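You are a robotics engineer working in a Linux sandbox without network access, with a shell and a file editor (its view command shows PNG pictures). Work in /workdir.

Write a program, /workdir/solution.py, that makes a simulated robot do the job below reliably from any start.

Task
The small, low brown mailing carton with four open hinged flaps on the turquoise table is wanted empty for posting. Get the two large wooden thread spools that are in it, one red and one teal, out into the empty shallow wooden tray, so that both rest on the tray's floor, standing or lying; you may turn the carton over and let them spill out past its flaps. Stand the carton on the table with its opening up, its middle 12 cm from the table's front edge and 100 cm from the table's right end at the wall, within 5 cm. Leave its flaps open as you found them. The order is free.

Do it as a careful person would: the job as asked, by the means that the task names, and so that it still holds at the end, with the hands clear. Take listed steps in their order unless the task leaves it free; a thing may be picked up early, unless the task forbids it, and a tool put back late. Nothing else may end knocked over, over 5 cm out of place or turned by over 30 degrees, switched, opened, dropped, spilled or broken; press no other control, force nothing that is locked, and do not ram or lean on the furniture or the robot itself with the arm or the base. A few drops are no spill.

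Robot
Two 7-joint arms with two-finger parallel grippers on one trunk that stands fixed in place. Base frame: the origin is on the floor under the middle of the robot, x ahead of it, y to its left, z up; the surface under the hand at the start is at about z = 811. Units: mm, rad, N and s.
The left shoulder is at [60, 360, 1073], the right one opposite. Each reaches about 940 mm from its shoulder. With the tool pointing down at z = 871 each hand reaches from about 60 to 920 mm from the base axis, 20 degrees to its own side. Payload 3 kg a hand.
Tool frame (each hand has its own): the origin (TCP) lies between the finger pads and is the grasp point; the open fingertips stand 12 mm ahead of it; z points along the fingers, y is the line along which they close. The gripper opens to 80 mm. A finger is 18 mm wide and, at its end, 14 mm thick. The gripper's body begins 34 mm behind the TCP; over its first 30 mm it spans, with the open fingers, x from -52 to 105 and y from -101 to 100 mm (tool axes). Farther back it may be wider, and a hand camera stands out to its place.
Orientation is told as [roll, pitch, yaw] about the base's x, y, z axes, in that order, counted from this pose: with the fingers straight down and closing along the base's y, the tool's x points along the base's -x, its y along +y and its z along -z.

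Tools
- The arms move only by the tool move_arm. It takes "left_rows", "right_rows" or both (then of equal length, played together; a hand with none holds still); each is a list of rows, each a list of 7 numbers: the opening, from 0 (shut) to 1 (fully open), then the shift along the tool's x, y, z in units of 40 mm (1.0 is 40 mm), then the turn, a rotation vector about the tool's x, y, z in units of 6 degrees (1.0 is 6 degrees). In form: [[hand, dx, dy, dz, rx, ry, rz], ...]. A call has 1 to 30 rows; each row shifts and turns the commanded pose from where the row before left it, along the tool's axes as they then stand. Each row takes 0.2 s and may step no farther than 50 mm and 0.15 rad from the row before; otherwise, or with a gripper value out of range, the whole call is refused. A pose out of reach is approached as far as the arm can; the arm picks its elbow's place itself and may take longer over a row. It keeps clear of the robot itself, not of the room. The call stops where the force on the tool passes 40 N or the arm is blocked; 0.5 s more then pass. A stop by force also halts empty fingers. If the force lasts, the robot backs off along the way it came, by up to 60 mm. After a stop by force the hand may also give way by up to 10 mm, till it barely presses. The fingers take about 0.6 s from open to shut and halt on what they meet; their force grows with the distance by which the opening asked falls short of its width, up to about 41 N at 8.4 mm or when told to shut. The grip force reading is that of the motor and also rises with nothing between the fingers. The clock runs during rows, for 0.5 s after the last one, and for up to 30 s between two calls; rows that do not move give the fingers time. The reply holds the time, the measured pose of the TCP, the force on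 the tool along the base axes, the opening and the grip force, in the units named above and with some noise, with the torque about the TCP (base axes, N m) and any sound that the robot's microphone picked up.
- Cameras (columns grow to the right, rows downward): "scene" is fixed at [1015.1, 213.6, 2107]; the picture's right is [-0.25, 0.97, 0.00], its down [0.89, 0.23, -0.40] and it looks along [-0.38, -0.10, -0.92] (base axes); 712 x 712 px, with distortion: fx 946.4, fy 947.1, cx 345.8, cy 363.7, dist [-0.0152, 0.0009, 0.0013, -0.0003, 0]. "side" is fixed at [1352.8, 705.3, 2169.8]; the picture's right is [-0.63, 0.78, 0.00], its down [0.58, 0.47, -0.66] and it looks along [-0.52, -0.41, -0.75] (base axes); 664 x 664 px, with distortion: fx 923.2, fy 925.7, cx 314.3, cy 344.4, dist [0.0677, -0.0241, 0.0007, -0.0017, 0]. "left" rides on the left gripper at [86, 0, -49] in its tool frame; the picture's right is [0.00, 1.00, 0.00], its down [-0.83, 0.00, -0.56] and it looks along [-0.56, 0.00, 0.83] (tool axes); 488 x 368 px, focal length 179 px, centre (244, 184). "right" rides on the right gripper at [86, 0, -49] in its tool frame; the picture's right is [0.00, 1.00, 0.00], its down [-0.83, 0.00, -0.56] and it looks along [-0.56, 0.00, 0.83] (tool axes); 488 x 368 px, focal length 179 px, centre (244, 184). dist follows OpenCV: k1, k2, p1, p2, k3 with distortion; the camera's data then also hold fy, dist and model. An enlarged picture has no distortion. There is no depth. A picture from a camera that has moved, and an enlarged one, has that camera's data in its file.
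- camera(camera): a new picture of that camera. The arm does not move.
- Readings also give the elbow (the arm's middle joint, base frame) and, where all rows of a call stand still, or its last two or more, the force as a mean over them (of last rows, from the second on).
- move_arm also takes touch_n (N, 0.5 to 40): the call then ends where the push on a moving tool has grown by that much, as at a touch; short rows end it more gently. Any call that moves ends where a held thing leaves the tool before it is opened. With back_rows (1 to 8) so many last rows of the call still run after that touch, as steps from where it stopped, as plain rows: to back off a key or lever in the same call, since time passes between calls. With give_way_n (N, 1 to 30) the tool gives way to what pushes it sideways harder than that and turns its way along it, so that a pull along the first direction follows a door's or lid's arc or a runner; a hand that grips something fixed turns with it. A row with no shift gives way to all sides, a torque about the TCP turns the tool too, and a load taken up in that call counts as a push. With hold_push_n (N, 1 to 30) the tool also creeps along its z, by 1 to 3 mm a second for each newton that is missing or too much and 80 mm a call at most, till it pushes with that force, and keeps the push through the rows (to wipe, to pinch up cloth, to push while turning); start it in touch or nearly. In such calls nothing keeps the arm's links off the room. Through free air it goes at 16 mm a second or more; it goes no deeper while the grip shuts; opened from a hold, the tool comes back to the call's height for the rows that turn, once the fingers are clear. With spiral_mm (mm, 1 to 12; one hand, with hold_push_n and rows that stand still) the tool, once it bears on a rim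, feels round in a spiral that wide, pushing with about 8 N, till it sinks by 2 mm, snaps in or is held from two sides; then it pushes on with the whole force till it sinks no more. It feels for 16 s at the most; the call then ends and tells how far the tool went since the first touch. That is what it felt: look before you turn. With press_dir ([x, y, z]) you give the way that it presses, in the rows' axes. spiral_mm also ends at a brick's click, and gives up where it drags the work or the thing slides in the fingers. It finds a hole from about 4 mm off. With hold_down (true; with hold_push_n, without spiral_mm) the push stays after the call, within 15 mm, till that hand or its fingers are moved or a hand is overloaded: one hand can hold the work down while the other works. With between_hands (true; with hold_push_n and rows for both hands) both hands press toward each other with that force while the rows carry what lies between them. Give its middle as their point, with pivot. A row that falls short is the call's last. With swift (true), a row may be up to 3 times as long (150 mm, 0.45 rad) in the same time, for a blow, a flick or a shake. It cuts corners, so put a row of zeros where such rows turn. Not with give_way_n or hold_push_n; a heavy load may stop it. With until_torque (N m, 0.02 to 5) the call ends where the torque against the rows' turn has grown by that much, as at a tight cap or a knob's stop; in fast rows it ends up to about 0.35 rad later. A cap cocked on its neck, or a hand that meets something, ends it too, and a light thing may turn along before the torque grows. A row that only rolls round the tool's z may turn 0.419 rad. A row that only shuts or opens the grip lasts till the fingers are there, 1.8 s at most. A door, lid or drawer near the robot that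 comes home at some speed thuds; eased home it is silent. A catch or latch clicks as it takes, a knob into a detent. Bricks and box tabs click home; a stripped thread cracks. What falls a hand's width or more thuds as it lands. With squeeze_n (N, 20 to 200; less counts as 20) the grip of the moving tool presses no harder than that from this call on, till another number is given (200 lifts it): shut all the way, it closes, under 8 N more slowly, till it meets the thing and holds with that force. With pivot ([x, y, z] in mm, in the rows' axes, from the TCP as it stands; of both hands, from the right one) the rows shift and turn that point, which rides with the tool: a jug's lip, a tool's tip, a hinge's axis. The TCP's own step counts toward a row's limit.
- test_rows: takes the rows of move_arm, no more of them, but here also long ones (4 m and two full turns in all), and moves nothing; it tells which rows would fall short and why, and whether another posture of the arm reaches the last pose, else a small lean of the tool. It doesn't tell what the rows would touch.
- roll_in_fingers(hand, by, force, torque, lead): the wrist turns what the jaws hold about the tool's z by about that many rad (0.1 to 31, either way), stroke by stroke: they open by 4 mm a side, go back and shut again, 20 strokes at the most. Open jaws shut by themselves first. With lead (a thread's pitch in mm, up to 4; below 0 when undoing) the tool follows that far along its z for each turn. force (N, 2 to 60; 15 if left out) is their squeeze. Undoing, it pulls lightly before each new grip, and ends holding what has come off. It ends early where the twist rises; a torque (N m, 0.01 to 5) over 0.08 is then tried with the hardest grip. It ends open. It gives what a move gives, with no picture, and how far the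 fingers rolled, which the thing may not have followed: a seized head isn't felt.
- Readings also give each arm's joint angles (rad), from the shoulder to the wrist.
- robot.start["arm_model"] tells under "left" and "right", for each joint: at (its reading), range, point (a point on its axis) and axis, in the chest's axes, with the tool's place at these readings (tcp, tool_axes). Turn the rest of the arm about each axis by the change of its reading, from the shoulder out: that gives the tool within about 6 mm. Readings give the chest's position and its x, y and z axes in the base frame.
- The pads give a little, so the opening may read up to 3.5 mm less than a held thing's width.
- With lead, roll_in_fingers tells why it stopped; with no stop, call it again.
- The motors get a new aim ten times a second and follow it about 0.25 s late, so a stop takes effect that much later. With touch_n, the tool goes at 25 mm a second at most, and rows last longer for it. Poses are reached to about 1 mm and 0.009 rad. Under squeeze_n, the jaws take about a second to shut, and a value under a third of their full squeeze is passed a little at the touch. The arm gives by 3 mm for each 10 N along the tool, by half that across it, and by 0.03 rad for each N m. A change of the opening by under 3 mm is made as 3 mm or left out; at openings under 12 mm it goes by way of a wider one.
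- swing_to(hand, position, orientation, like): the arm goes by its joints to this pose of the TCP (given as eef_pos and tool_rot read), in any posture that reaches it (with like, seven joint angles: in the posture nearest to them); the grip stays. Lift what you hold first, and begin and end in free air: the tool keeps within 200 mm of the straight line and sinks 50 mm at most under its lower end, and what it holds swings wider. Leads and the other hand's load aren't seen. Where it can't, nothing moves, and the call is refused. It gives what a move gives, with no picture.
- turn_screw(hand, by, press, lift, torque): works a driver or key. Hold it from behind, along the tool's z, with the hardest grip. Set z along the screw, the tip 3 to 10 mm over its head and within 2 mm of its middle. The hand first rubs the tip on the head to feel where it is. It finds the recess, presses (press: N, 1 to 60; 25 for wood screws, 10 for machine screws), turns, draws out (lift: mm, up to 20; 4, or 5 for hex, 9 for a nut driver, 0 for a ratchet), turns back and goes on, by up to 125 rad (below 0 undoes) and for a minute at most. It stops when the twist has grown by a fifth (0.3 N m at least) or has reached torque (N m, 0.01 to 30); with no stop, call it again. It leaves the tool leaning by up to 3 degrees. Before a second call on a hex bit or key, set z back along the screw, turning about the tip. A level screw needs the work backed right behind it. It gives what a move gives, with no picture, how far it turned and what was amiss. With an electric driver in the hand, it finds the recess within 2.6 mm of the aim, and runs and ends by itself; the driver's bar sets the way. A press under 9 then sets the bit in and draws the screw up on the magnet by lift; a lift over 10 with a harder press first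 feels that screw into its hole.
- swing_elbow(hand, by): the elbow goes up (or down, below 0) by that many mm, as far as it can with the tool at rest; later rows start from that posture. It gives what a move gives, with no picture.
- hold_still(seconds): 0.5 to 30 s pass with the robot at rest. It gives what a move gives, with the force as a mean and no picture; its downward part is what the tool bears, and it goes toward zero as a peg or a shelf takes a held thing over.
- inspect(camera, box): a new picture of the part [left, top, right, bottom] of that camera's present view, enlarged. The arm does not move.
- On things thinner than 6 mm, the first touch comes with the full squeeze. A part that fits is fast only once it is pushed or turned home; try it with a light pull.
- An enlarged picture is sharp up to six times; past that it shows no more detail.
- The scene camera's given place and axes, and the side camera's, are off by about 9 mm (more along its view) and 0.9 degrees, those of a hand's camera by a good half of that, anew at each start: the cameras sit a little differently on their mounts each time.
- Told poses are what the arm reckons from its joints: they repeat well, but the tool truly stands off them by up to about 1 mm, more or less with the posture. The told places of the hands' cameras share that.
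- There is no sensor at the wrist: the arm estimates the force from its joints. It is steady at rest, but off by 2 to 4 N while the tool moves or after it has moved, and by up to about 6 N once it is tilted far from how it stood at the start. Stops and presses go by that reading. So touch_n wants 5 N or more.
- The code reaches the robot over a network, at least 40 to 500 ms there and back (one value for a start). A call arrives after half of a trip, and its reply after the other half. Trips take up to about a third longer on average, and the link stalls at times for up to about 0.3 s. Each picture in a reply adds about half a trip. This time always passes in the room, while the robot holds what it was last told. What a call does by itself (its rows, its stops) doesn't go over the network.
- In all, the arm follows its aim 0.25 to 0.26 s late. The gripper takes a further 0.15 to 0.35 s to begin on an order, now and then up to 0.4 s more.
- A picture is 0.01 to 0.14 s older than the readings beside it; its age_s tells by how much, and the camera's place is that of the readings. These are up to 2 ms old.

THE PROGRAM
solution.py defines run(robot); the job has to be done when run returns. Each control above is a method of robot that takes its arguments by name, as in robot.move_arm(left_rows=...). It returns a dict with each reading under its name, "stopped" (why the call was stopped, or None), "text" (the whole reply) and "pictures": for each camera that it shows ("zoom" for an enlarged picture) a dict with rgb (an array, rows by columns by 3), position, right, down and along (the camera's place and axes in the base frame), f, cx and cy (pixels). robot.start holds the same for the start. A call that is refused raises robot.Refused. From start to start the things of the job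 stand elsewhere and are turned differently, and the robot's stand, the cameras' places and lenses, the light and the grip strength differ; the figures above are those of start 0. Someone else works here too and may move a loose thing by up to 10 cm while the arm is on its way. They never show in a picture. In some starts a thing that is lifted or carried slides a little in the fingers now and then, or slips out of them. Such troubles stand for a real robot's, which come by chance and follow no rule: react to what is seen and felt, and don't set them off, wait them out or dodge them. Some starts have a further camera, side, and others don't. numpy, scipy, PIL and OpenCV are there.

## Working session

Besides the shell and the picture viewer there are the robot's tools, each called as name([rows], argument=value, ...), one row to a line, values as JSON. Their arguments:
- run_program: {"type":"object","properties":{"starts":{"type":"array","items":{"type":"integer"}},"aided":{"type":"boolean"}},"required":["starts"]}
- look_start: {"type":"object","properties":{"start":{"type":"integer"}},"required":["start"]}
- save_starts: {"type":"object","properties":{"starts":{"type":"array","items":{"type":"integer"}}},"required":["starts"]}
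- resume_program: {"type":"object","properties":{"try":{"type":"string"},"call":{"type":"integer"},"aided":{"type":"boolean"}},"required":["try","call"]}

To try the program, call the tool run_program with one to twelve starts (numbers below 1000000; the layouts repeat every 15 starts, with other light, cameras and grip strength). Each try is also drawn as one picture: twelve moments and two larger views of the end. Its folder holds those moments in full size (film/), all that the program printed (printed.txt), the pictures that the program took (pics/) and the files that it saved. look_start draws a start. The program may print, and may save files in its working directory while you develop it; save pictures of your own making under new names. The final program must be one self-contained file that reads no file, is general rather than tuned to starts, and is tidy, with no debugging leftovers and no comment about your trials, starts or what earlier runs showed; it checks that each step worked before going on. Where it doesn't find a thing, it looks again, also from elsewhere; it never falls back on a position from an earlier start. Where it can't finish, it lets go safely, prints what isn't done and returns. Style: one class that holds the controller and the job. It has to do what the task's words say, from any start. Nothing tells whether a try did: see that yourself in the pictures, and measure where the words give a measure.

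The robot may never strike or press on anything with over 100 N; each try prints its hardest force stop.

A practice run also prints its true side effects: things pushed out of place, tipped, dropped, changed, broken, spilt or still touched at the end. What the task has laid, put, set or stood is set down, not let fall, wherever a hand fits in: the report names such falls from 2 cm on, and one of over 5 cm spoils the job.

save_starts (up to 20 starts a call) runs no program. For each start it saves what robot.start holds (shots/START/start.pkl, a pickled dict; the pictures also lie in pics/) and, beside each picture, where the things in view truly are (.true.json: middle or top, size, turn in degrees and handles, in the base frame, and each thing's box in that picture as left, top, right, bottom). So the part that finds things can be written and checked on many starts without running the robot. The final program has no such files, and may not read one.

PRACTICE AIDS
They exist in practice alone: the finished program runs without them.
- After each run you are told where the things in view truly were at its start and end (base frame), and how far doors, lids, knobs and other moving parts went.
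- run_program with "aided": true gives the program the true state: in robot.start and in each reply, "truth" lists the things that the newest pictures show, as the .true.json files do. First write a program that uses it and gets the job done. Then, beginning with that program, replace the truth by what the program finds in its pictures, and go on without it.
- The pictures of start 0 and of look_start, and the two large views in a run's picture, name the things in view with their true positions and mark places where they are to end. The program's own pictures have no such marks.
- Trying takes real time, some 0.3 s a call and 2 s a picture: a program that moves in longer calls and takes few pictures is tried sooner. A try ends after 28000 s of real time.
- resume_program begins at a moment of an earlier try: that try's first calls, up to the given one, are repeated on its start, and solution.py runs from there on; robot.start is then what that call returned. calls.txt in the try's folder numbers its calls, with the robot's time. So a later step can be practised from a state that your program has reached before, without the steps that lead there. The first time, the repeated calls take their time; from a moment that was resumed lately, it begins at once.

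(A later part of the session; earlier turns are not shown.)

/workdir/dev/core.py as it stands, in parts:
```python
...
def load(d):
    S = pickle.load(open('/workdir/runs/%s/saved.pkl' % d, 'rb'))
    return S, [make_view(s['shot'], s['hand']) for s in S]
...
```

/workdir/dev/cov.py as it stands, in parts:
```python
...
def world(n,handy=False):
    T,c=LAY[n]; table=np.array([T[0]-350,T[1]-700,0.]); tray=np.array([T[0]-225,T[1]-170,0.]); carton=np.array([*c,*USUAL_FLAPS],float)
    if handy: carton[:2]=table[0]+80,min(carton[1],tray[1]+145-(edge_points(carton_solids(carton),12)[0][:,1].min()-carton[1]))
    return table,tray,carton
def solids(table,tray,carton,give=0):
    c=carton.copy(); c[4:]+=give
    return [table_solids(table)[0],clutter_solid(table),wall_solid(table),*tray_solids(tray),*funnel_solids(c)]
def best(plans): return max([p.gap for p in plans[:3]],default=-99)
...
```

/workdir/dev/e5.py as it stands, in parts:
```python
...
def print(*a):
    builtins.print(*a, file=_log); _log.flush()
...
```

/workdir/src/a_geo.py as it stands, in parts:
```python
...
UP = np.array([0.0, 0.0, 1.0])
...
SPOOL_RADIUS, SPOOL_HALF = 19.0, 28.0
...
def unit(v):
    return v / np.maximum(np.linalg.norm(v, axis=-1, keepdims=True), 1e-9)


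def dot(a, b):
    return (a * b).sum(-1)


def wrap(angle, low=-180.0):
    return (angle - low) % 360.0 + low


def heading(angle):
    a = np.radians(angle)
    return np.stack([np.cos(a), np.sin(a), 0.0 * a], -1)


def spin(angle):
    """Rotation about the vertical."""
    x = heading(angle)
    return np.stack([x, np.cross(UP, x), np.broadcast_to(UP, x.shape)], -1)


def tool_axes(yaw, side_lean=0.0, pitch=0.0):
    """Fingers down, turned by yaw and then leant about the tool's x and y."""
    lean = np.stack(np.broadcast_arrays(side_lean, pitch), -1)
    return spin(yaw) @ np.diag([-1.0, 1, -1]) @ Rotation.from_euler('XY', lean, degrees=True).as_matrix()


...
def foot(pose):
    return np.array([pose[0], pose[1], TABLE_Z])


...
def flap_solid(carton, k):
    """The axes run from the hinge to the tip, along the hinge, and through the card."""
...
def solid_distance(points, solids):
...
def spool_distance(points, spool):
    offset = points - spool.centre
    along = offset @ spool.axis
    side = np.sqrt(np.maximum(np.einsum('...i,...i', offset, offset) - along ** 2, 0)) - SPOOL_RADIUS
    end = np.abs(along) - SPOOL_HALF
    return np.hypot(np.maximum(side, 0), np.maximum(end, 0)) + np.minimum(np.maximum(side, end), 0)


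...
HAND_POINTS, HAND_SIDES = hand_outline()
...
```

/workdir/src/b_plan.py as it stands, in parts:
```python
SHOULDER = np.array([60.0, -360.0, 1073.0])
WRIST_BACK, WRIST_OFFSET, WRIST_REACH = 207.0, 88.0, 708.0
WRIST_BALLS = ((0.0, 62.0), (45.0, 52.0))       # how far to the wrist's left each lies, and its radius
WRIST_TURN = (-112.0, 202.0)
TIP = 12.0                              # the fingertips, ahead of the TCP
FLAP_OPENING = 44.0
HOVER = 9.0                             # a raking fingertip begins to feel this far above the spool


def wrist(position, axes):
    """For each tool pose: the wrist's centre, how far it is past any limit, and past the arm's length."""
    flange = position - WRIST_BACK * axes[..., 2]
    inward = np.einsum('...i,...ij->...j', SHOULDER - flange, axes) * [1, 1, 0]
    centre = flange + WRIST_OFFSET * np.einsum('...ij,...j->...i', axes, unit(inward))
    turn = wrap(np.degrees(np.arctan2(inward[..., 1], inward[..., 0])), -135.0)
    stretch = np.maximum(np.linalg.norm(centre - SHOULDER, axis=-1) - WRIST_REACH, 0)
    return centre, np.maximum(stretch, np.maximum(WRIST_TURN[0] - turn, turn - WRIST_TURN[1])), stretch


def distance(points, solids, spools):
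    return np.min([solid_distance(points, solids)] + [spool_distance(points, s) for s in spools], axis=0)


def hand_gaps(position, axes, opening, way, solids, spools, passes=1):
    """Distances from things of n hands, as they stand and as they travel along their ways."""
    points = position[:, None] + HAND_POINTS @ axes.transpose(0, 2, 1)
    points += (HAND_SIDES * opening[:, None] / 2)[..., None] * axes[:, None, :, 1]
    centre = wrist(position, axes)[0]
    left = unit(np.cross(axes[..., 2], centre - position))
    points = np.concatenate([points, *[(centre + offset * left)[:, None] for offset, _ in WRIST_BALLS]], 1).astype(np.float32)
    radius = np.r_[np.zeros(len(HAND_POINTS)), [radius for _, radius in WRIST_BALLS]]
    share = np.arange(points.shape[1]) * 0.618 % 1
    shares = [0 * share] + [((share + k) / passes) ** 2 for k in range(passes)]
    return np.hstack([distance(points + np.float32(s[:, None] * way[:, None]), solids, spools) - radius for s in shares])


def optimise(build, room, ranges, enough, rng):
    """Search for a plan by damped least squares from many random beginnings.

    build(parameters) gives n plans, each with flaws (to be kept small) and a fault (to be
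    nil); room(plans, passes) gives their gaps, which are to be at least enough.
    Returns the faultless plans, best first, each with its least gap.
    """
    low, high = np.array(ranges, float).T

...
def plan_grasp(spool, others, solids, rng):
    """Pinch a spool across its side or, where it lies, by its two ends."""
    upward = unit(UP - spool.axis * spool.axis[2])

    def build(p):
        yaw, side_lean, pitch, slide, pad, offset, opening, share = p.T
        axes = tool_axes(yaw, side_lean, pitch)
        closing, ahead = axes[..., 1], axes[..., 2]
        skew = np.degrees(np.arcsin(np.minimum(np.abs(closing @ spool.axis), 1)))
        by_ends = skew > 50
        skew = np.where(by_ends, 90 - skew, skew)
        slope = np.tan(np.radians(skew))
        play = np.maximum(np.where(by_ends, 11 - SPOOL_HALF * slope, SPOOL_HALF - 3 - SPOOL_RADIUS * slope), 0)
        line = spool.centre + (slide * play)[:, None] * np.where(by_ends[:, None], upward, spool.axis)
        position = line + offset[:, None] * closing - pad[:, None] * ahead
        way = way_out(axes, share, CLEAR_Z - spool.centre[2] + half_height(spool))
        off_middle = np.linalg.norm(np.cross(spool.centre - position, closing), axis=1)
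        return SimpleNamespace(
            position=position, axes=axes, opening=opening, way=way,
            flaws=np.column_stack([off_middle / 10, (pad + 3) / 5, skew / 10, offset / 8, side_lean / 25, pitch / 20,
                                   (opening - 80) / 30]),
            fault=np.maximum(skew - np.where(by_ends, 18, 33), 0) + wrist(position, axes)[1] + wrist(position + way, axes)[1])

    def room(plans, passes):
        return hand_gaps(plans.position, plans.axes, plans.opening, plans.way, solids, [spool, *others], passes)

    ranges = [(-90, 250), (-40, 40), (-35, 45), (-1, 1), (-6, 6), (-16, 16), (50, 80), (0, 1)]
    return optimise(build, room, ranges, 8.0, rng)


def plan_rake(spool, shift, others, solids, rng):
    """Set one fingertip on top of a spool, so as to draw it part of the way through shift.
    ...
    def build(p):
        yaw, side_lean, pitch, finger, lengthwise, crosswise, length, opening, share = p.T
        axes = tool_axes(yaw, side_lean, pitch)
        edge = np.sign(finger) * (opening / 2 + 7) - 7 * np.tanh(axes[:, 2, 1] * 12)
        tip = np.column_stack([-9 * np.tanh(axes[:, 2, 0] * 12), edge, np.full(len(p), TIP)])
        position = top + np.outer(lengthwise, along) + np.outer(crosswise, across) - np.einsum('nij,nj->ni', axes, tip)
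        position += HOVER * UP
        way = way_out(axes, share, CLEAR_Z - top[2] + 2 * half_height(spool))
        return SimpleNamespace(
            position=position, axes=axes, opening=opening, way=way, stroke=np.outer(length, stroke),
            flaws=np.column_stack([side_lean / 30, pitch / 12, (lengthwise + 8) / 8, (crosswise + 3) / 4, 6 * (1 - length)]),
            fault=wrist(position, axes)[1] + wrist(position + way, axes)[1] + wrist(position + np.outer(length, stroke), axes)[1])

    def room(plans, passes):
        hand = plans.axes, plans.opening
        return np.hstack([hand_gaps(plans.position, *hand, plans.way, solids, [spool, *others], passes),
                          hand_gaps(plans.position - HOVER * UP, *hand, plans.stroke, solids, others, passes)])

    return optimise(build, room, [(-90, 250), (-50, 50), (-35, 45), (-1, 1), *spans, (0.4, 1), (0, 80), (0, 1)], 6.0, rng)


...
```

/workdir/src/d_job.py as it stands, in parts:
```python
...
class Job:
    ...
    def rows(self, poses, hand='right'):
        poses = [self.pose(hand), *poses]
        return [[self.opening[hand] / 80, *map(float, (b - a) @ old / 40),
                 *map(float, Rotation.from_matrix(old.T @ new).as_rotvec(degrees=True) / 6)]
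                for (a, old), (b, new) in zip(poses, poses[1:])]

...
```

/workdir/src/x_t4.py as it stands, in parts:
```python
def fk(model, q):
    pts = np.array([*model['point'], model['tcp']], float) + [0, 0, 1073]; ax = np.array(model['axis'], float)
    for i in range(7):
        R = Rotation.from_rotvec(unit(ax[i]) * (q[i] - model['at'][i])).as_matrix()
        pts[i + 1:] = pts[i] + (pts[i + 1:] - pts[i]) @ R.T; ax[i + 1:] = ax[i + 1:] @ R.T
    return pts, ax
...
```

```bash
cd /workdir && cut -c1-210 runs/018_start13/log.txt | sed 's/\. / /g; s/\.\]/]/g; s/  */ /g'
```

```text
start [ 527 -221 1134] [0 0 0] swivel -2 q [ 9 -13 7 123 2 69 15] elbow [ 68 -348 1399] t 2.2 
go [ 629 80 1081] [-35 0 0] swivel 9 q [27 33 15 70 -9 77 77] elbow [ 264 -232 1294] t 4.6 
go [ 661 31 1079] [85 0 0] swivel 18 q [ 12 35 31 72 -18 78 -44] elbow [ 286 -270 1291] t 8.3 
go [ 688 71 1080] [205 0 -0] swivel 34 q [ 15 52 43 47 -32 90 -160] elbow [ 322 -231 1218] t 12.0 
go [ 666 71 1102] [189 2 12] swivel 29 q [ 3 38 48 75 -35 69 -136] elbow [ 293 -286 1290] t 13.5 
go [ 647 71 1124] [172 4 24] swivel 20 q [ 4 27 44 87 -41 59 -112] elbow [ 251 -289 1328] t 15.0 
go [ 631 70 1140] [160 5 33] swivel 15 q [ 10 22 39 91 -49 62 -93] elbow [ 227 -278 1342] t 16.1 
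go [ 659 61 1040] [160 4 33] swivel 17 q [ 11 30 35 93 -56 54 -87] elbow [ 263 -272 1314] t 17.3 
SWING [ 660 60 1040] [160 4 33] swivel 12 q [ 19 28 25 94 -51 50 -90] elbow [ 250 -260 1319] t 18.4 
clock: 18.4
left_eef_pos: [329.7, 559.4, 1220.6]
left_tool_rot: [0.0, 0.0, 0.0]
left_contact_force: [0.0, -1.0, -0.2]
left_torque: [-0.04, 0.03, 0.1]
left_width: 80.0
left_grasp_force: 0.1
left_joint 
go [ 631 70 1139] [160 4 33] swivel 10 q [ 19 20 28 91 -44 59 -96] elbow [ 215 -266 1345] t 19.5 
go [ 638 91 1144] [184 11 33] swivel 11 q [ 9 19 34 98 -35 37 -119] elbow [ 216 -289 1351] t 20.9 
go [ 647 110 1146] [207 18 33] swivel 20 q [ -5 26 49 96 -17 30 -155] elbow [ 250 -313 1334] t 22.2 
go [ 653 131 1149] [231 25 33] swivel 38 q [ -11 41 63 84 -10 44 -183] elbow [ 307 -332 1285] t 23.6 
go [ 652 131 1050] [231 25 33] swivel 40 q [ -10 47 60 92 -13 33 -185] elbow [ 328 -337 1259] t 24.8 
SWING [ 653 131 1050] [231 25 33] swivel 21 q [ 6 35 38 91 18 34 -203] elbow [ 289 -287 1294] t 26.1 
clock: 26.1
left_eef_pos: [329.7, 559.6, 1220.5]
left_tool_rot: [0.0, 0.0, 0.0]
left_contact_force: [1.6, -2.6, 0.0]
left_torque: [0.21, 0.09, -0.07]
left_width: 80.0
left_grasp_force: 0.1
left_joint 
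go [ 653 130 1084] [231 25 33] swivel 20 q [ 5 33 38 89 17 38 -201] elbow [ 281 -289 1303] t 26.9 
go [ 653 131 1117] [231 25 33] swivel 20 q [ 5 31 39 87 17 41 -199] elbow [ 274 -291 1310] t 27.6 
go [ 653 131 1150] [231 25 33] swivel 19 q [ 5 30 39 84 16 45 -197] elbow [ 269 -290 1314] t 28.4 
go [ 653 131 1050] [231 25 33] swivel 22 q [ 5 35 39 91 17 34 -203] elbow [ 290 -290 1293] t 29.7 
rest [ 652 132 1050] [231 25 33] swivel 22 q [ 5 35 39 91 17 34 -203] elbow [ 290 -290 1294] t 31.2 
rest [ 652 132 1050] [231 25 33] swivel 22 q [ 5 35 39 91 17 34 -203] elbow [ 290 -290 1294] t 32.8 
rest [ 652 132 1050] [231 25 33] swivel 22 q [ 5 35 39 91 17 34 -203] elbow [ 290 -290 1293] t 34.4 
go [ 618 -24 1057] [210 24 31] swivel 12 q [ -25 14 56 122 30 21 -201] elbow [ 198 -347 1369] t 36.1 
go [ 601 -99 1060] [200 24 30] swivel -0 q [ -35 -0 61 130 49 24 -209] elbow [ 133 -323 1389] t 37.3 
SWING [ 601 -99 1060] [200 24 30] swivel -0 q [ -35 -0 61 130 49 24 -209] elbow [ 133 -324 1389] t 38.2 
clock: 38.2
left_eef_pos: [329.7, 559.5, 1220.5]
left_tool_rot: [0.0, 0.0, 0.0]
left_contact_force: [1.8, -0.1, -0.6]
left_torque: [-0.09, 0.34, -0.11]
left_width: 80.0
left_grasp_force: 0.0
left_join
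go [ 601 -99 1060] [200 24 30] swivel -0 q [ -35 -0 61 130 49 24 -209] elbow [ 133 -324 1389] t 38.9 
SWING [ 601 -99 1060] [200 24 30] swivel -0 q [ -35 -0 61 130 49 24 -209] elbow [ 133 -324 1389] t 39.8 
clock: 39.8
left_eef_pos: [329.7, 559.6, 1220.6]
left_tool_rot: [0.0, 0.0, 0.0]
left_contact_force: [1.8, -0.1, -0.5]
left_torque: [-0.08, 0.32, -0.13]
left_width: 80.0
left_grasp_force: 0.0
left_join
go [ 619 -152 1066] [185 16 21] swivel -1 q [ -39 -1 58 128 21 30 -178] elbow [ 133 -328 1390] t 41.2 
go [ 637 -204 1072] [169 9 11] swivel 3 q [ -40 3 55 120 1 43 -155] elbow [ 153 -350 1386] t 42.7 
go [ 655 -257 1079] [154 2 3] swivel 10 q [ -37 12 50 108 -10 62 -137] elbow [ 190 -379 1372] t 44.0 
go [ 660 -270 1080] [150 0 -0] swivel 12 q [ -36 14 48 104 -11 67 -134] elbow [ 203 -387 1366] t 45.0 
go [ 636 -270 1080] [ 0 -0 0] swivel 4 q [-23 7 33 110 -4 65 11] elbow [ 175 -360 1379] t 49.3 
go [ 660 -150 1040] [ 0 -20 -0] swivel 12 q [-22 18 40 107 9 53 11] elbow [ 226 -369 1354] t 50.7 
go [ 660 -149 1040] [0 1 0] swivel 11 q [-10 20 34 100 -14 64 28] elbow [ 237 -345 1347] t 51.8 
go [ 661 -150 1040] [-0 23 -0] swivel 12 q [ 2 25 29 91 -32 80 39] elbow [ 258 -314 1328] t 53.0 
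go [ 660 -151 1040] [-0 30 -0] swivel 13 q [ 5 27 27 88 -37 86 41] elbow [ 266 -303 1320] t 53.8 
go [ 660 -149 1040] [ 0 19 13] swivel 16 q [ 2 33 28 78 -24 94 34] elbow [ 292 -312 1298] t 55.1 
go [ 659 -151 1040] [ 0 7 26] swivel 20 q [ -0 41 30 65 -14 105 29] elbow [ 322 -320 1264] t 56.4 
go [ 660 -150 1040] [ 0 0 35] swivel 23 q [ -0 49 31 53 -8 114 26] elbow [ 345 -319 1228] t 57.3 
go [ 661 -150 1039] [-0 0 12] swivel 17 q [-10 28 36 88 -11 80 27] elbow [ 273 -350 1320] t 58.5 
go [ 660 -150 1040] [ -0 0 -12] swivel 8 q [-13 14 35 111 -17 47 31] elbow [ 207 -345 1364] t 59.8 
go [ 660 -149 1040] [ 0 0 -35] swivel 4 q [ -8 8 27 125 -45 19 56] elbow [ 181 -340 1376] t 61.0 
```

```bash
cd /workdir
cat dev/cov.py; cat > dev/t9.py <<'E'
exec(open('/workdir/dev/core.py').read())
exec(open('/workdir/src/x_t4.py').read().split('def run')[0])
M, data = pickle.load(open('/workdir/runs/018_start13/joints.pkl', 'rb'))
P = np.array(M['point']); print(np.linalg.norm(P[3]-P[0]), np.linalg.norm(P[5]-P[3]))
def posture(position, axes, swivel, n=4):
    ahead = axes[..., 2]
    flange = position - 207 * ahead
    inward = unit(np.cross(ahead, np.cross(SHOULDER - flange, ahead)))
    s = np.radians(swivel)
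    for _ in range(n):
        centre = flange + 88 * inward
        reach = np.linalg.norm(centre - SHOULDER, axis=-1, keepdims=True)
        line = (centre - SHOULDER) / reach
        up = unit(UP - line * line[..., 2:])
        side = up * np.cos(s) + np.cross(line, up) * np.sin(s)
        bend = np.arccos(np.clip((392.8**2 + reach**2 - 326.6**2) / (2 * 392.8 * reach), -1, 1)) + np.radians(12.1)
        fore = line * np.cos(bend) - side * np.sin(bend)
        inward = unit(np.cross(ahead, np.cross(-fore, ahead)))
    left = np.cross(ahead, inward); hinge = np.cross(side, line)
    q5 = np.degrees(np.arctan2(np.cross(hinge, left) @ fore, hinge @ left)); q6 = np.degrees(np.arccos(fore @ ahead))
    turn = wrap(np.degrees(np.arctan2(inward @ axes[:, 1], inward @ axes[:, 0])), -135)
    return centre, left, fore, q5, q6, turn
for tag, q, p, R in data[::2]:
    pts, ax = fk(M, q); line = unit(pts[5] - pts[0]); up = unit(UP - line * line[2]); e = pts[3] - pts[0]
    sw = np.degrees(np.arctan2(e @ np.cross(line, up), e @ up))
    c, left, fore, q5, q6, turn = posture(p, R, sw)
    print(np.degrees(q[4:]), np.array([q5, q6, -turn]), 'W err %.1f' % np.linalg.norm(c - pts[5]), 'left.a6 %.2f' % (left @ ax[5]))
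for name, carton, k, angs, p, a, sws in (('7', [660,110,180,165.2,110,110,110], 0, (165.2, 169.2), [688.4,106.4,845.7],[160,4.4,32.7], (5, 15, 25)), ('0', [568,50,179,165.2,110,110,110], 0, (165.2,), [597.3,47.4,844.7],[159.6,4.7,32.9], (5, 15, 25)),
     ('13', [660,60,180,165,110,110,110], 1, (110, 138), [653,136.7,862.6], [231.4,25.2,32.9], (10, 25, 40, 50)), ('13b', [660,60,180,165,110,110,110], 1, (110, 116), [652.4,135,906.1], [231.4,25.2,32.9], (10, 25, 40, 50))):
    for ang in angs:
        carton[3 + k] = ang; f = [flap_solid(np.array(carton, float), k)]; R = tool_axes(*a)
        for sw in sws:
            c, left, fore, q5, q6, turn = posture(np.array(p), R, sw, 8)
            print(name, ang, sw, np.array([q5, q6, -turn]), solid_distance(np.array([c, c + 55 * left, c + 80 * left - 70 * fore]), f), 'hand %.1f' % solid_distance(p + HAND_POINTS @ R.T, f).min())
E
python3 dev/t9.py
```

```text
import sys,time
for f in ('a_geo','b_plan'): exec(open('/workdir/src/%s.py'%f).read())
LAY={0:((840,-50),(602,88,-181)),1:((840,-100),(604,3,-92)),2:((890,-50),(640,136,-180)),3:((790,-50),(550,124,-182)),5:((890,-50),(643,137,89)),8:((890,-100),(660,60,-180))}
def world(n,handy=False):
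    T,c=LAY[n]; table=np.array([T[0]-350,T[1]-700,0.]); tray=np.array([T[0]-225,T[1]-170,0.]); carton=np.array([*c,*USUAL_FLAPS],float)
    if handy: carton[:2]=table[0]+80,min(carton[1],tray[1]+145-(edge_points(carton_solids(carton),12)[0][:,1].min()-carton[1]))
    return table,tray,carton
def solids(table,tray,carton,give=0):
    c=carton.copy(); c[4:]+=give
    return [table_solids(table)[0],clutter_solid(table),wall_solid(table),*tray_solids(tray),*funnel_solids(c)]
def best(plans): return max([p.gap for p in plans[:3]],default=-99)
if __name__=='__main__':
    rng=np.random.default_rng(0)
    table,tray,carton=world(int(sys.argv[1]),len(sys.argv)>2)
    print('layout',sys.argv[1:],'rows v=+max,0,-max; columns u=-max,-65,-40,0,40,65,max')
    for name,h in (('stand',None),('across',0.),('45',45.),('along',90.)):
        ax=UP if h is None else heading(h); ext=np.array([SPOOL_HALF*abs(ax[i])+SPOOL_RADIUS*np.sqrt(1-ax[i]**2) for i in range(3)])
        lim=np.array([81,116])-ext[:2]; rows=[]
        for v in (lim[0]-1,0,1-lim[0]):
            row=''
            for u in (1-lim[1],-65,-40,0,40,65,lim[1]-1):
                s=SimpleNamespace(centre=foot(carton)+spin(carton[2])@[v,u,4+ext[2]],axis=spin(carton[2])@ax)
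                shift=spin(carton[2])@[-v,-u,0.]
                if best(plan_grasp(s,[],solids(table,tray,carton),rng))>=3.5: row+='P'
                elif np.linalg.norm(shift)<5: row+='X'
                elif best(plan_rake(s,shift,[],solids(table,tray,carton),rng))>=2.5: row+='r'
                elif best(plan_rake(s,shift,[],solids(table,tray,carton,15),rng))>=2: row+='f'
                elif best(plan_rake(s,shift,[],solids(table,tray,carton,35),rng))>=0: row+='F'
                else: row+='X'
            rows.append(row)
        print('%7s'%name,*rows,flush=True)
326.60644512930236 392.7550636210818
[ 1.7 69.4 15.2] [ 1.7 69.4 15.2] W err 0.5 left.a6 1.00
[-17.9  77.7 -43.6] [-17.9  77.7 -43.5] W err 0.8 left.a6 1.00
[ -34.6   69.3 -136.3] [ -34.6   69.3 -136.3] W err 0.8 left.a6 1.00
[-48.9  61.6 -93.4] [-48.8  61.5 -93.5] W err 1.0 left.a6 1.00
[-50.7  50.5 -89.8] [-50.6  50.5 -89.9] W err 0.4 left.a6 1.00
[ -34.9   37.3 -119.2] [ -34.6   37.3 -119.5] W err 1.1 left.a6 1.00
[  -9.8   44.1 -183.3] [  -9.8   44.1 -183.2] W err 0.6 left.a6 1.00
[  17.6   34.5 -202.8] [  17.6   34.6 -202.8] W err 0.9 left.a6 1.00
[  16.8   41.  -199.2] [  16.7   41.1 -199. ] W err 0.8 left.a6 1.00
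[  16.9   33.8 -202.7] [  16.9   33.9 -202.7] W err 0.5 left.a6 1.00
[  16.9   33.9 -202.7] [  16.9   34.1 -202.6] W err 0.5 left.a6 1.00
[  29.7   20.9 -200.7] [  29.1   21.  -199.8] W err 3.0 left.a6 1.00
[  48.8   23.8 -208.8] [  47.8   24.  -207.5] W err 4.8 left.a6 1.00
[  48.8   23.8 -208.8] [  47.7   24.  -207.5] W err 4.8 left.a6 1.00
[   1.4   43.4 -154.7] [   1.3   43.4 -154.7] W err 0.2 left.a6 1.00
[ -11.4   66.6 -133.8] [ -11.4   66.6 -133.9] W err 0.3 left.a6 1.00
[ 9.2 53.4 10.9] [ 9.2 53.4 11. ] W err 0.6 left.a6 1.00
[-32.5  80.4  38.9] [-32.5  80.4  38.8] W err 0.4 left.a6 1.00
[-24.3  94.2  34.5] [-24.3  94.3  34.4] W err 1.3 left.a6 1.00
[ -8.1 114.5  26.4] [ -8.1 114.5  26.4] W err 1.0 left.a6 1.00
[-16.5  47.3  30.7] [-16.4  47.3  30.6] W err 0.5 left.a6 1.00
7 165.2 5 [-52.2  39.2 -82.1] [100.3  59.9  98. ] hand 8.9
7 165.2 15 [-63.1  44.4 -78.5] [104.3  63.8  96.3] hand 8.9
7 165.2 25 [-72.9  49.9 -76.3] [106.9  66.3  93.6] hand 8.9
7 169.2 5 [-52.2  39.2 -82.1] [103.2  65.4 102.6] hand 9.0
7 169.2 15 [-63.1  44.4 -78.5] [106.9  69.  101.1] hand 9.0
7 169.2 25 [-72.9  49.9 -76.3] [109.3  71.4  98.6] hand 9.0
0 165.2 5 [-66.   33.3 -64.8] [118.3  78.5 113.2] hand 8.7
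0 165.2 15 [-75.3  40.3 -61.8] [121.6  82.3 113.7] hand 8.7
0 165.2 25 [-83.2  47.6 -60.3] [123.2  84.2 112.2] hand 8.7
13 110 10 [ 49.7  27.1 128.7] [109.9 161.  193.1] hand 43.5
13 110 25 [  24.4   20.4 -217.5] [ 90.5 142.7 170.6] hand 43.5
13 110 40 [ -10.4   18.8 -195.2] [ 58.3 109.6 133.4] hand 43.5
13 110 50 [ -31.7   21.8 -182. ] [ 41.4  88.4 109.7] hand 43.5
13 138 10 [ 49.7  27.1 128.7] [136.9 189.9 230.7] hand 43.9
13 138 25 [  24.4   20.4 -217.5] [116.2 170.5 207. ] hand 43.9
13 138 40 [ -10.4   18.8 -195.2] [ 82.8 134.9 166. ] hand 43.9
13 138 50 [ -31.7   21.8 -182. ] [ 65.9 112.  138.2] hand 43.9
13b 110 10 [ 45.9  28.8 133.1] [124.2 178.1 219.3] hand 56.4
13b 110 25 [  20.6   22.5 -212.7] [102.6 157.6 195.9] hand 56.4
13b 110 40 [ -12.    21.6 -192. ] [ 71.6 123.8 159.4] hand 56.4
13b 110 50 [ -31.7   24.6 -180.1] [ 56.6 102.7 136.1] hand 56.4
13b 116 10 [ 45.9  28.8 133.1] [132.3 186.3 226.2] hand 59.8
13b 116 25 [  20.6   22.5 -212.7] [110.7 165.6 202.4] hand 59.8
13b 116 40 [ -12.    21.6 -192. ] [ 79.8 131.6 164.9] hand 59.8
13b 116 50 [ -31.7   24.6 -180.1] [ 64.9 110.5 140.6] hand 59.8
```

```bash
cd /workdir && cp -r src src_v1 && python3 - <<'E'
def sub(path, old, new, count=1):
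    s = open(path).read(); assert old in s, (path, old); open(path, 'w').write(s.replace(old, new, count))
s = open('src/b_plan.py').read()
a, b = s.index('SHOULDER ='), s.index('def optimise')
s = '''SHOULDER = np.array([60.0, -360.0, 1073.0])
UPPER_ARM, FOREARM, FOREARM_SKEW = 326.6, 392.8, 12.1
WRIST_BACK, WRIST_OFFSET = 207.0, 88.0
ARM_LIMITS = np.array([(330.0, 708.0), (-110.0, 110.0), (22.0, 150.0), (-105.0, 195.0)]).T
SWIVELS = (6.0, 10.0)
TIP = 12.0                              # the fingertips, ahead of the TCP
FLAP_OPENING = 44.0
HOVER = 9.0                             # a raking fingertip begins to feel this far above the spool


def signed_angle(a, b, axis):
    return np.degrees(np.arctan2(dot(np.cross(a, b), axis), dot(a, b)))


def arm_posture(position, axes, swivel):
    """How the arm stands at each tool pose, with its elbow swung so far out from on top."""
    ahead = axes[..., 2]
    flange, forearm = position - WRIST_BACK * ahead, position - SHOULDER
    swivel = np.radians(swivel)[..., None]
    for _ in range(6):
        left = unit(np.cross(forearm, ahead))
        wrist = flange + WRIST_OFFSET * np.cross(left, ahead)
        reach = np.linalg.norm(wrist - SHOULDER, axis=-1, keepdims=True)
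        line = (wrist - SHOULDER) / reach
        right = unit(np.cross(line, UP))
        side = np.cross(right, line) * np.cos(swivel) + right * np.sin(swivel)
        bend = np.arccos(np.clip((FOREARM ** 2 + reach ** 2 - UPPER_ARM ** 2) / (2 * FOREARM * reach), -1, 1))
        forearm = line * np.cos(bend + np.radians(FOREARM_SKEW)) - side * np.sin(bend + np.radians(FOREARM_SKEW))
    state = np.stack([reach[..., 0], signed_angle(np.cross(side, line), left, forearm), signed_angle(forearm, ahead, left),
                      wrap(signed_angle(axes[..., 0], wrist - flange, ahead), -135.0)], -1)
    elbow = wrist - FOREARM * (line * np.cos(bend) - side * np.sin(bend))
    return SimpleNamespace(
        excess=state - np.clip(state, *ARM_LIMITS), state=state,
        balls=np.stack([wrist - 10 * left, wrist + 28 * left, wrist + 65 * left, wrist + 80 * left - 90 * forearm, elbow], -2))


BALL_RADII = np.array([62.0, 62.0, 62.0, 45.0, 90.0])


def strain(axes, swivel, *positions):
    return sum(np.abs(arm_posture(position, axes, swivel).excess).sum(-1) for position in positions)


def distance(points, solids, spools):
    return np.min([solid_distance(points, solids)] + [spool_distance(points, s) for s in spools], axis=0)


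def hand_gaps(position, axes, opening, swivel, way, solids, spools, passes=1):
    """Distances from things of n hands with their arms, as they stand and as they travel along their ways."""
    points = position[:, None] + HAND_POINTS @ axes.transpose(0, 2, 1)
    points += (HAND_SIDES * opening[:, None] / 2)[..., None] * axes[:, None, :, 1]
    points = np.concatenate([points, arm_posture(position, axes, swivel).balls], 1).astype(np.float32)
    radius = np.r_[np.zeros(len(HAND_POINTS)), BALL_RADII]
    share = np.r_[np.arange(points.shape[1] - 1) * 0.618 % 1, 0]
    shares = [0 * share] + [((share + k) / passes) ** 2 for k in range(passes)]
    return np.hstack([distance(points + np.float32(s[:, None] * way[:, None]), solids, spools) - radius for s in shares])


''' + s[b:]
open('src/b_plan.py', 'w').write(s)
P = 'src/b_plan.py'
sub(P, "yaw, side_lean, pitch, slide, pad, offset, opening, share = p.T", "yaw, side_lean, pitch, slide, pad, offset, opening, share, swivel = p.T")
sub(P, "            position=position, axes=axes, opening=opening, way=way,\n            flaws=np.column_stack([off_middle", "            position=position, axes=axes, opening=opening, swivel=swivel, way=way,\n            flaws=np.column_stack([off_middle")
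sub(P, "(opening - 80) / 30]),", "(opening - 80) / 30, (swivel - 8) / 20]),")
sub(P, "+ wrist(position, axes)[1] + wrist(position + way, axes)[1])\n\n    def room(plans, passes):\n        return hand_gaps(plans.position, plans.axes, plans.opening, plans.way", "+ strain(axes, swivel, position, position + way))\n\n    def room(plans, passes):\n        return hand_gaps(plans.position, plans.axes, plans.opening, plans.swivel, plans.way")
sub(P, "(-16, 16), (50, 80), (0, 1)]", "(-16, 16), (50, 80), (0, 1), SWIVELS]")
sub(P, "length, opening, share = p.T", "length, opening, share, swivel = p.T")
sub(P, "opening=opening, way=way, stroke", "opening=opening, swivel=swivel, way=way, stroke")
sub(P, "6 * (1 - length)]),", "6 * (1 - length), (swivel - 8) / 20]),")
sub(P, "fault=wrist(position, axes)[1] + wrist(position + way, axes)[1] + wrist(position + np.outer(length, stroke), axes)[1])", "fault=strain(axes, swivel, position, position + way, position + np.outer(length, stroke)))")
sub(P, "hand = plans.axes, plans.opening\n", "hand = plans.axes, plans.opening, plans.swivel\n")
sub(P, "(0.4, 1), (0, 80), (0, 1)], 6.0", "(0.4, 1), (0, 80), (0, 1), SWIVELS], 6.0")
E
cat > dev/cov3.py <<'E'
import sys
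sys.argv, args = sys.argv[:1], sys.argv[1:]
exec(open('/workdir/dev/cov.py').read().split("if __name__")[0])
SWIVELS = eval(args[1])
rng = np.random.default_rng(0)
table, tray, carton = world(int(args[0][0]), 'h' in args[0])
print('layout', args, 'rows v=+max,0,-max; columns u=-max,-65,0,65,max', flush=True)
for name, h in (('stand', None), ('across', 0.), ('along', 90.)):
    ax = UP if h is None else heading(h); ext = np.array([SPOOL_HALF * abs(ax[i]) + SPOOL_RADIUS * np.sqrt(1 - ax[i] ** 2) for i in range(3)])
    lim = np.array([81, 116]) - ext[:2]; rows = []
    for v in (lim[0] - 1, 0, 1 - lim[0]):
        row = ''
        for u in (1 - lim[1], -65, 0, 65, lim[1] - 1):
            s = SimpleNamespace(centre=foot(carton) + spin(carton[2]) @ [v, u, 4 + ext[2]], axis=spin(carton[2]) @ ax)
            shift = spin(carton[2]) @ [-v, -u, 0.]
            if best(plan_grasp(s, [], solids(table, tray, carton), rng)) >= 2.5: row += 'P'
            elif np.linalg.norm(shift) < 5: row += 'X'
            elif best(plan_rake(s, shift, [], solids(table, tray, carton), rng)) >= 2.5: row += 'r'
            elif best(plan_rake(s, shift, [], solids(table, tray, carton, 15), rng)) >= 2: row += 'f'
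            elif best(plan_rake(s, shift, [], solids(table, tray, carton, 35), rng)) >= 0: row += 'F'
            else: row += 'X'
        rows.append(row)
    print('%7s' % name, *rows, flush=True)
E
export OMP_NUM_THREADS=1 OPENBLAS_NUM_THREADS=1; (time python3 dev/cov3.py 8h "(6,10)") > dev/cR.txt 2>&1 & (python3 dev/cov3.py 8h "(-35,45)" > dev/cS.txt 2>&1); wait; cat dev/cR.txt dev/cS.txt
```

```text
layout ['8h', '(6,10)'] rows v=+max,0,-max; columns u=-max,-65,0,65,max
  stand rPPPf fPPPf rrPPr
 across rrPrr rrPrr rFPfr
  along rrPrr rrPrf FrPFF

real	3m36.650s
user	3m32.907s
sys	0m0.632s
layout ['8h', '(-35,45)'] rows v=+max,0,-max; columns u=-max,-65,0,65,max
  stand rPPPf fPPPr rFPPf
 across rrPrr rrPrr rrPfr
  along rrPrr rrPrf FrPFF
```

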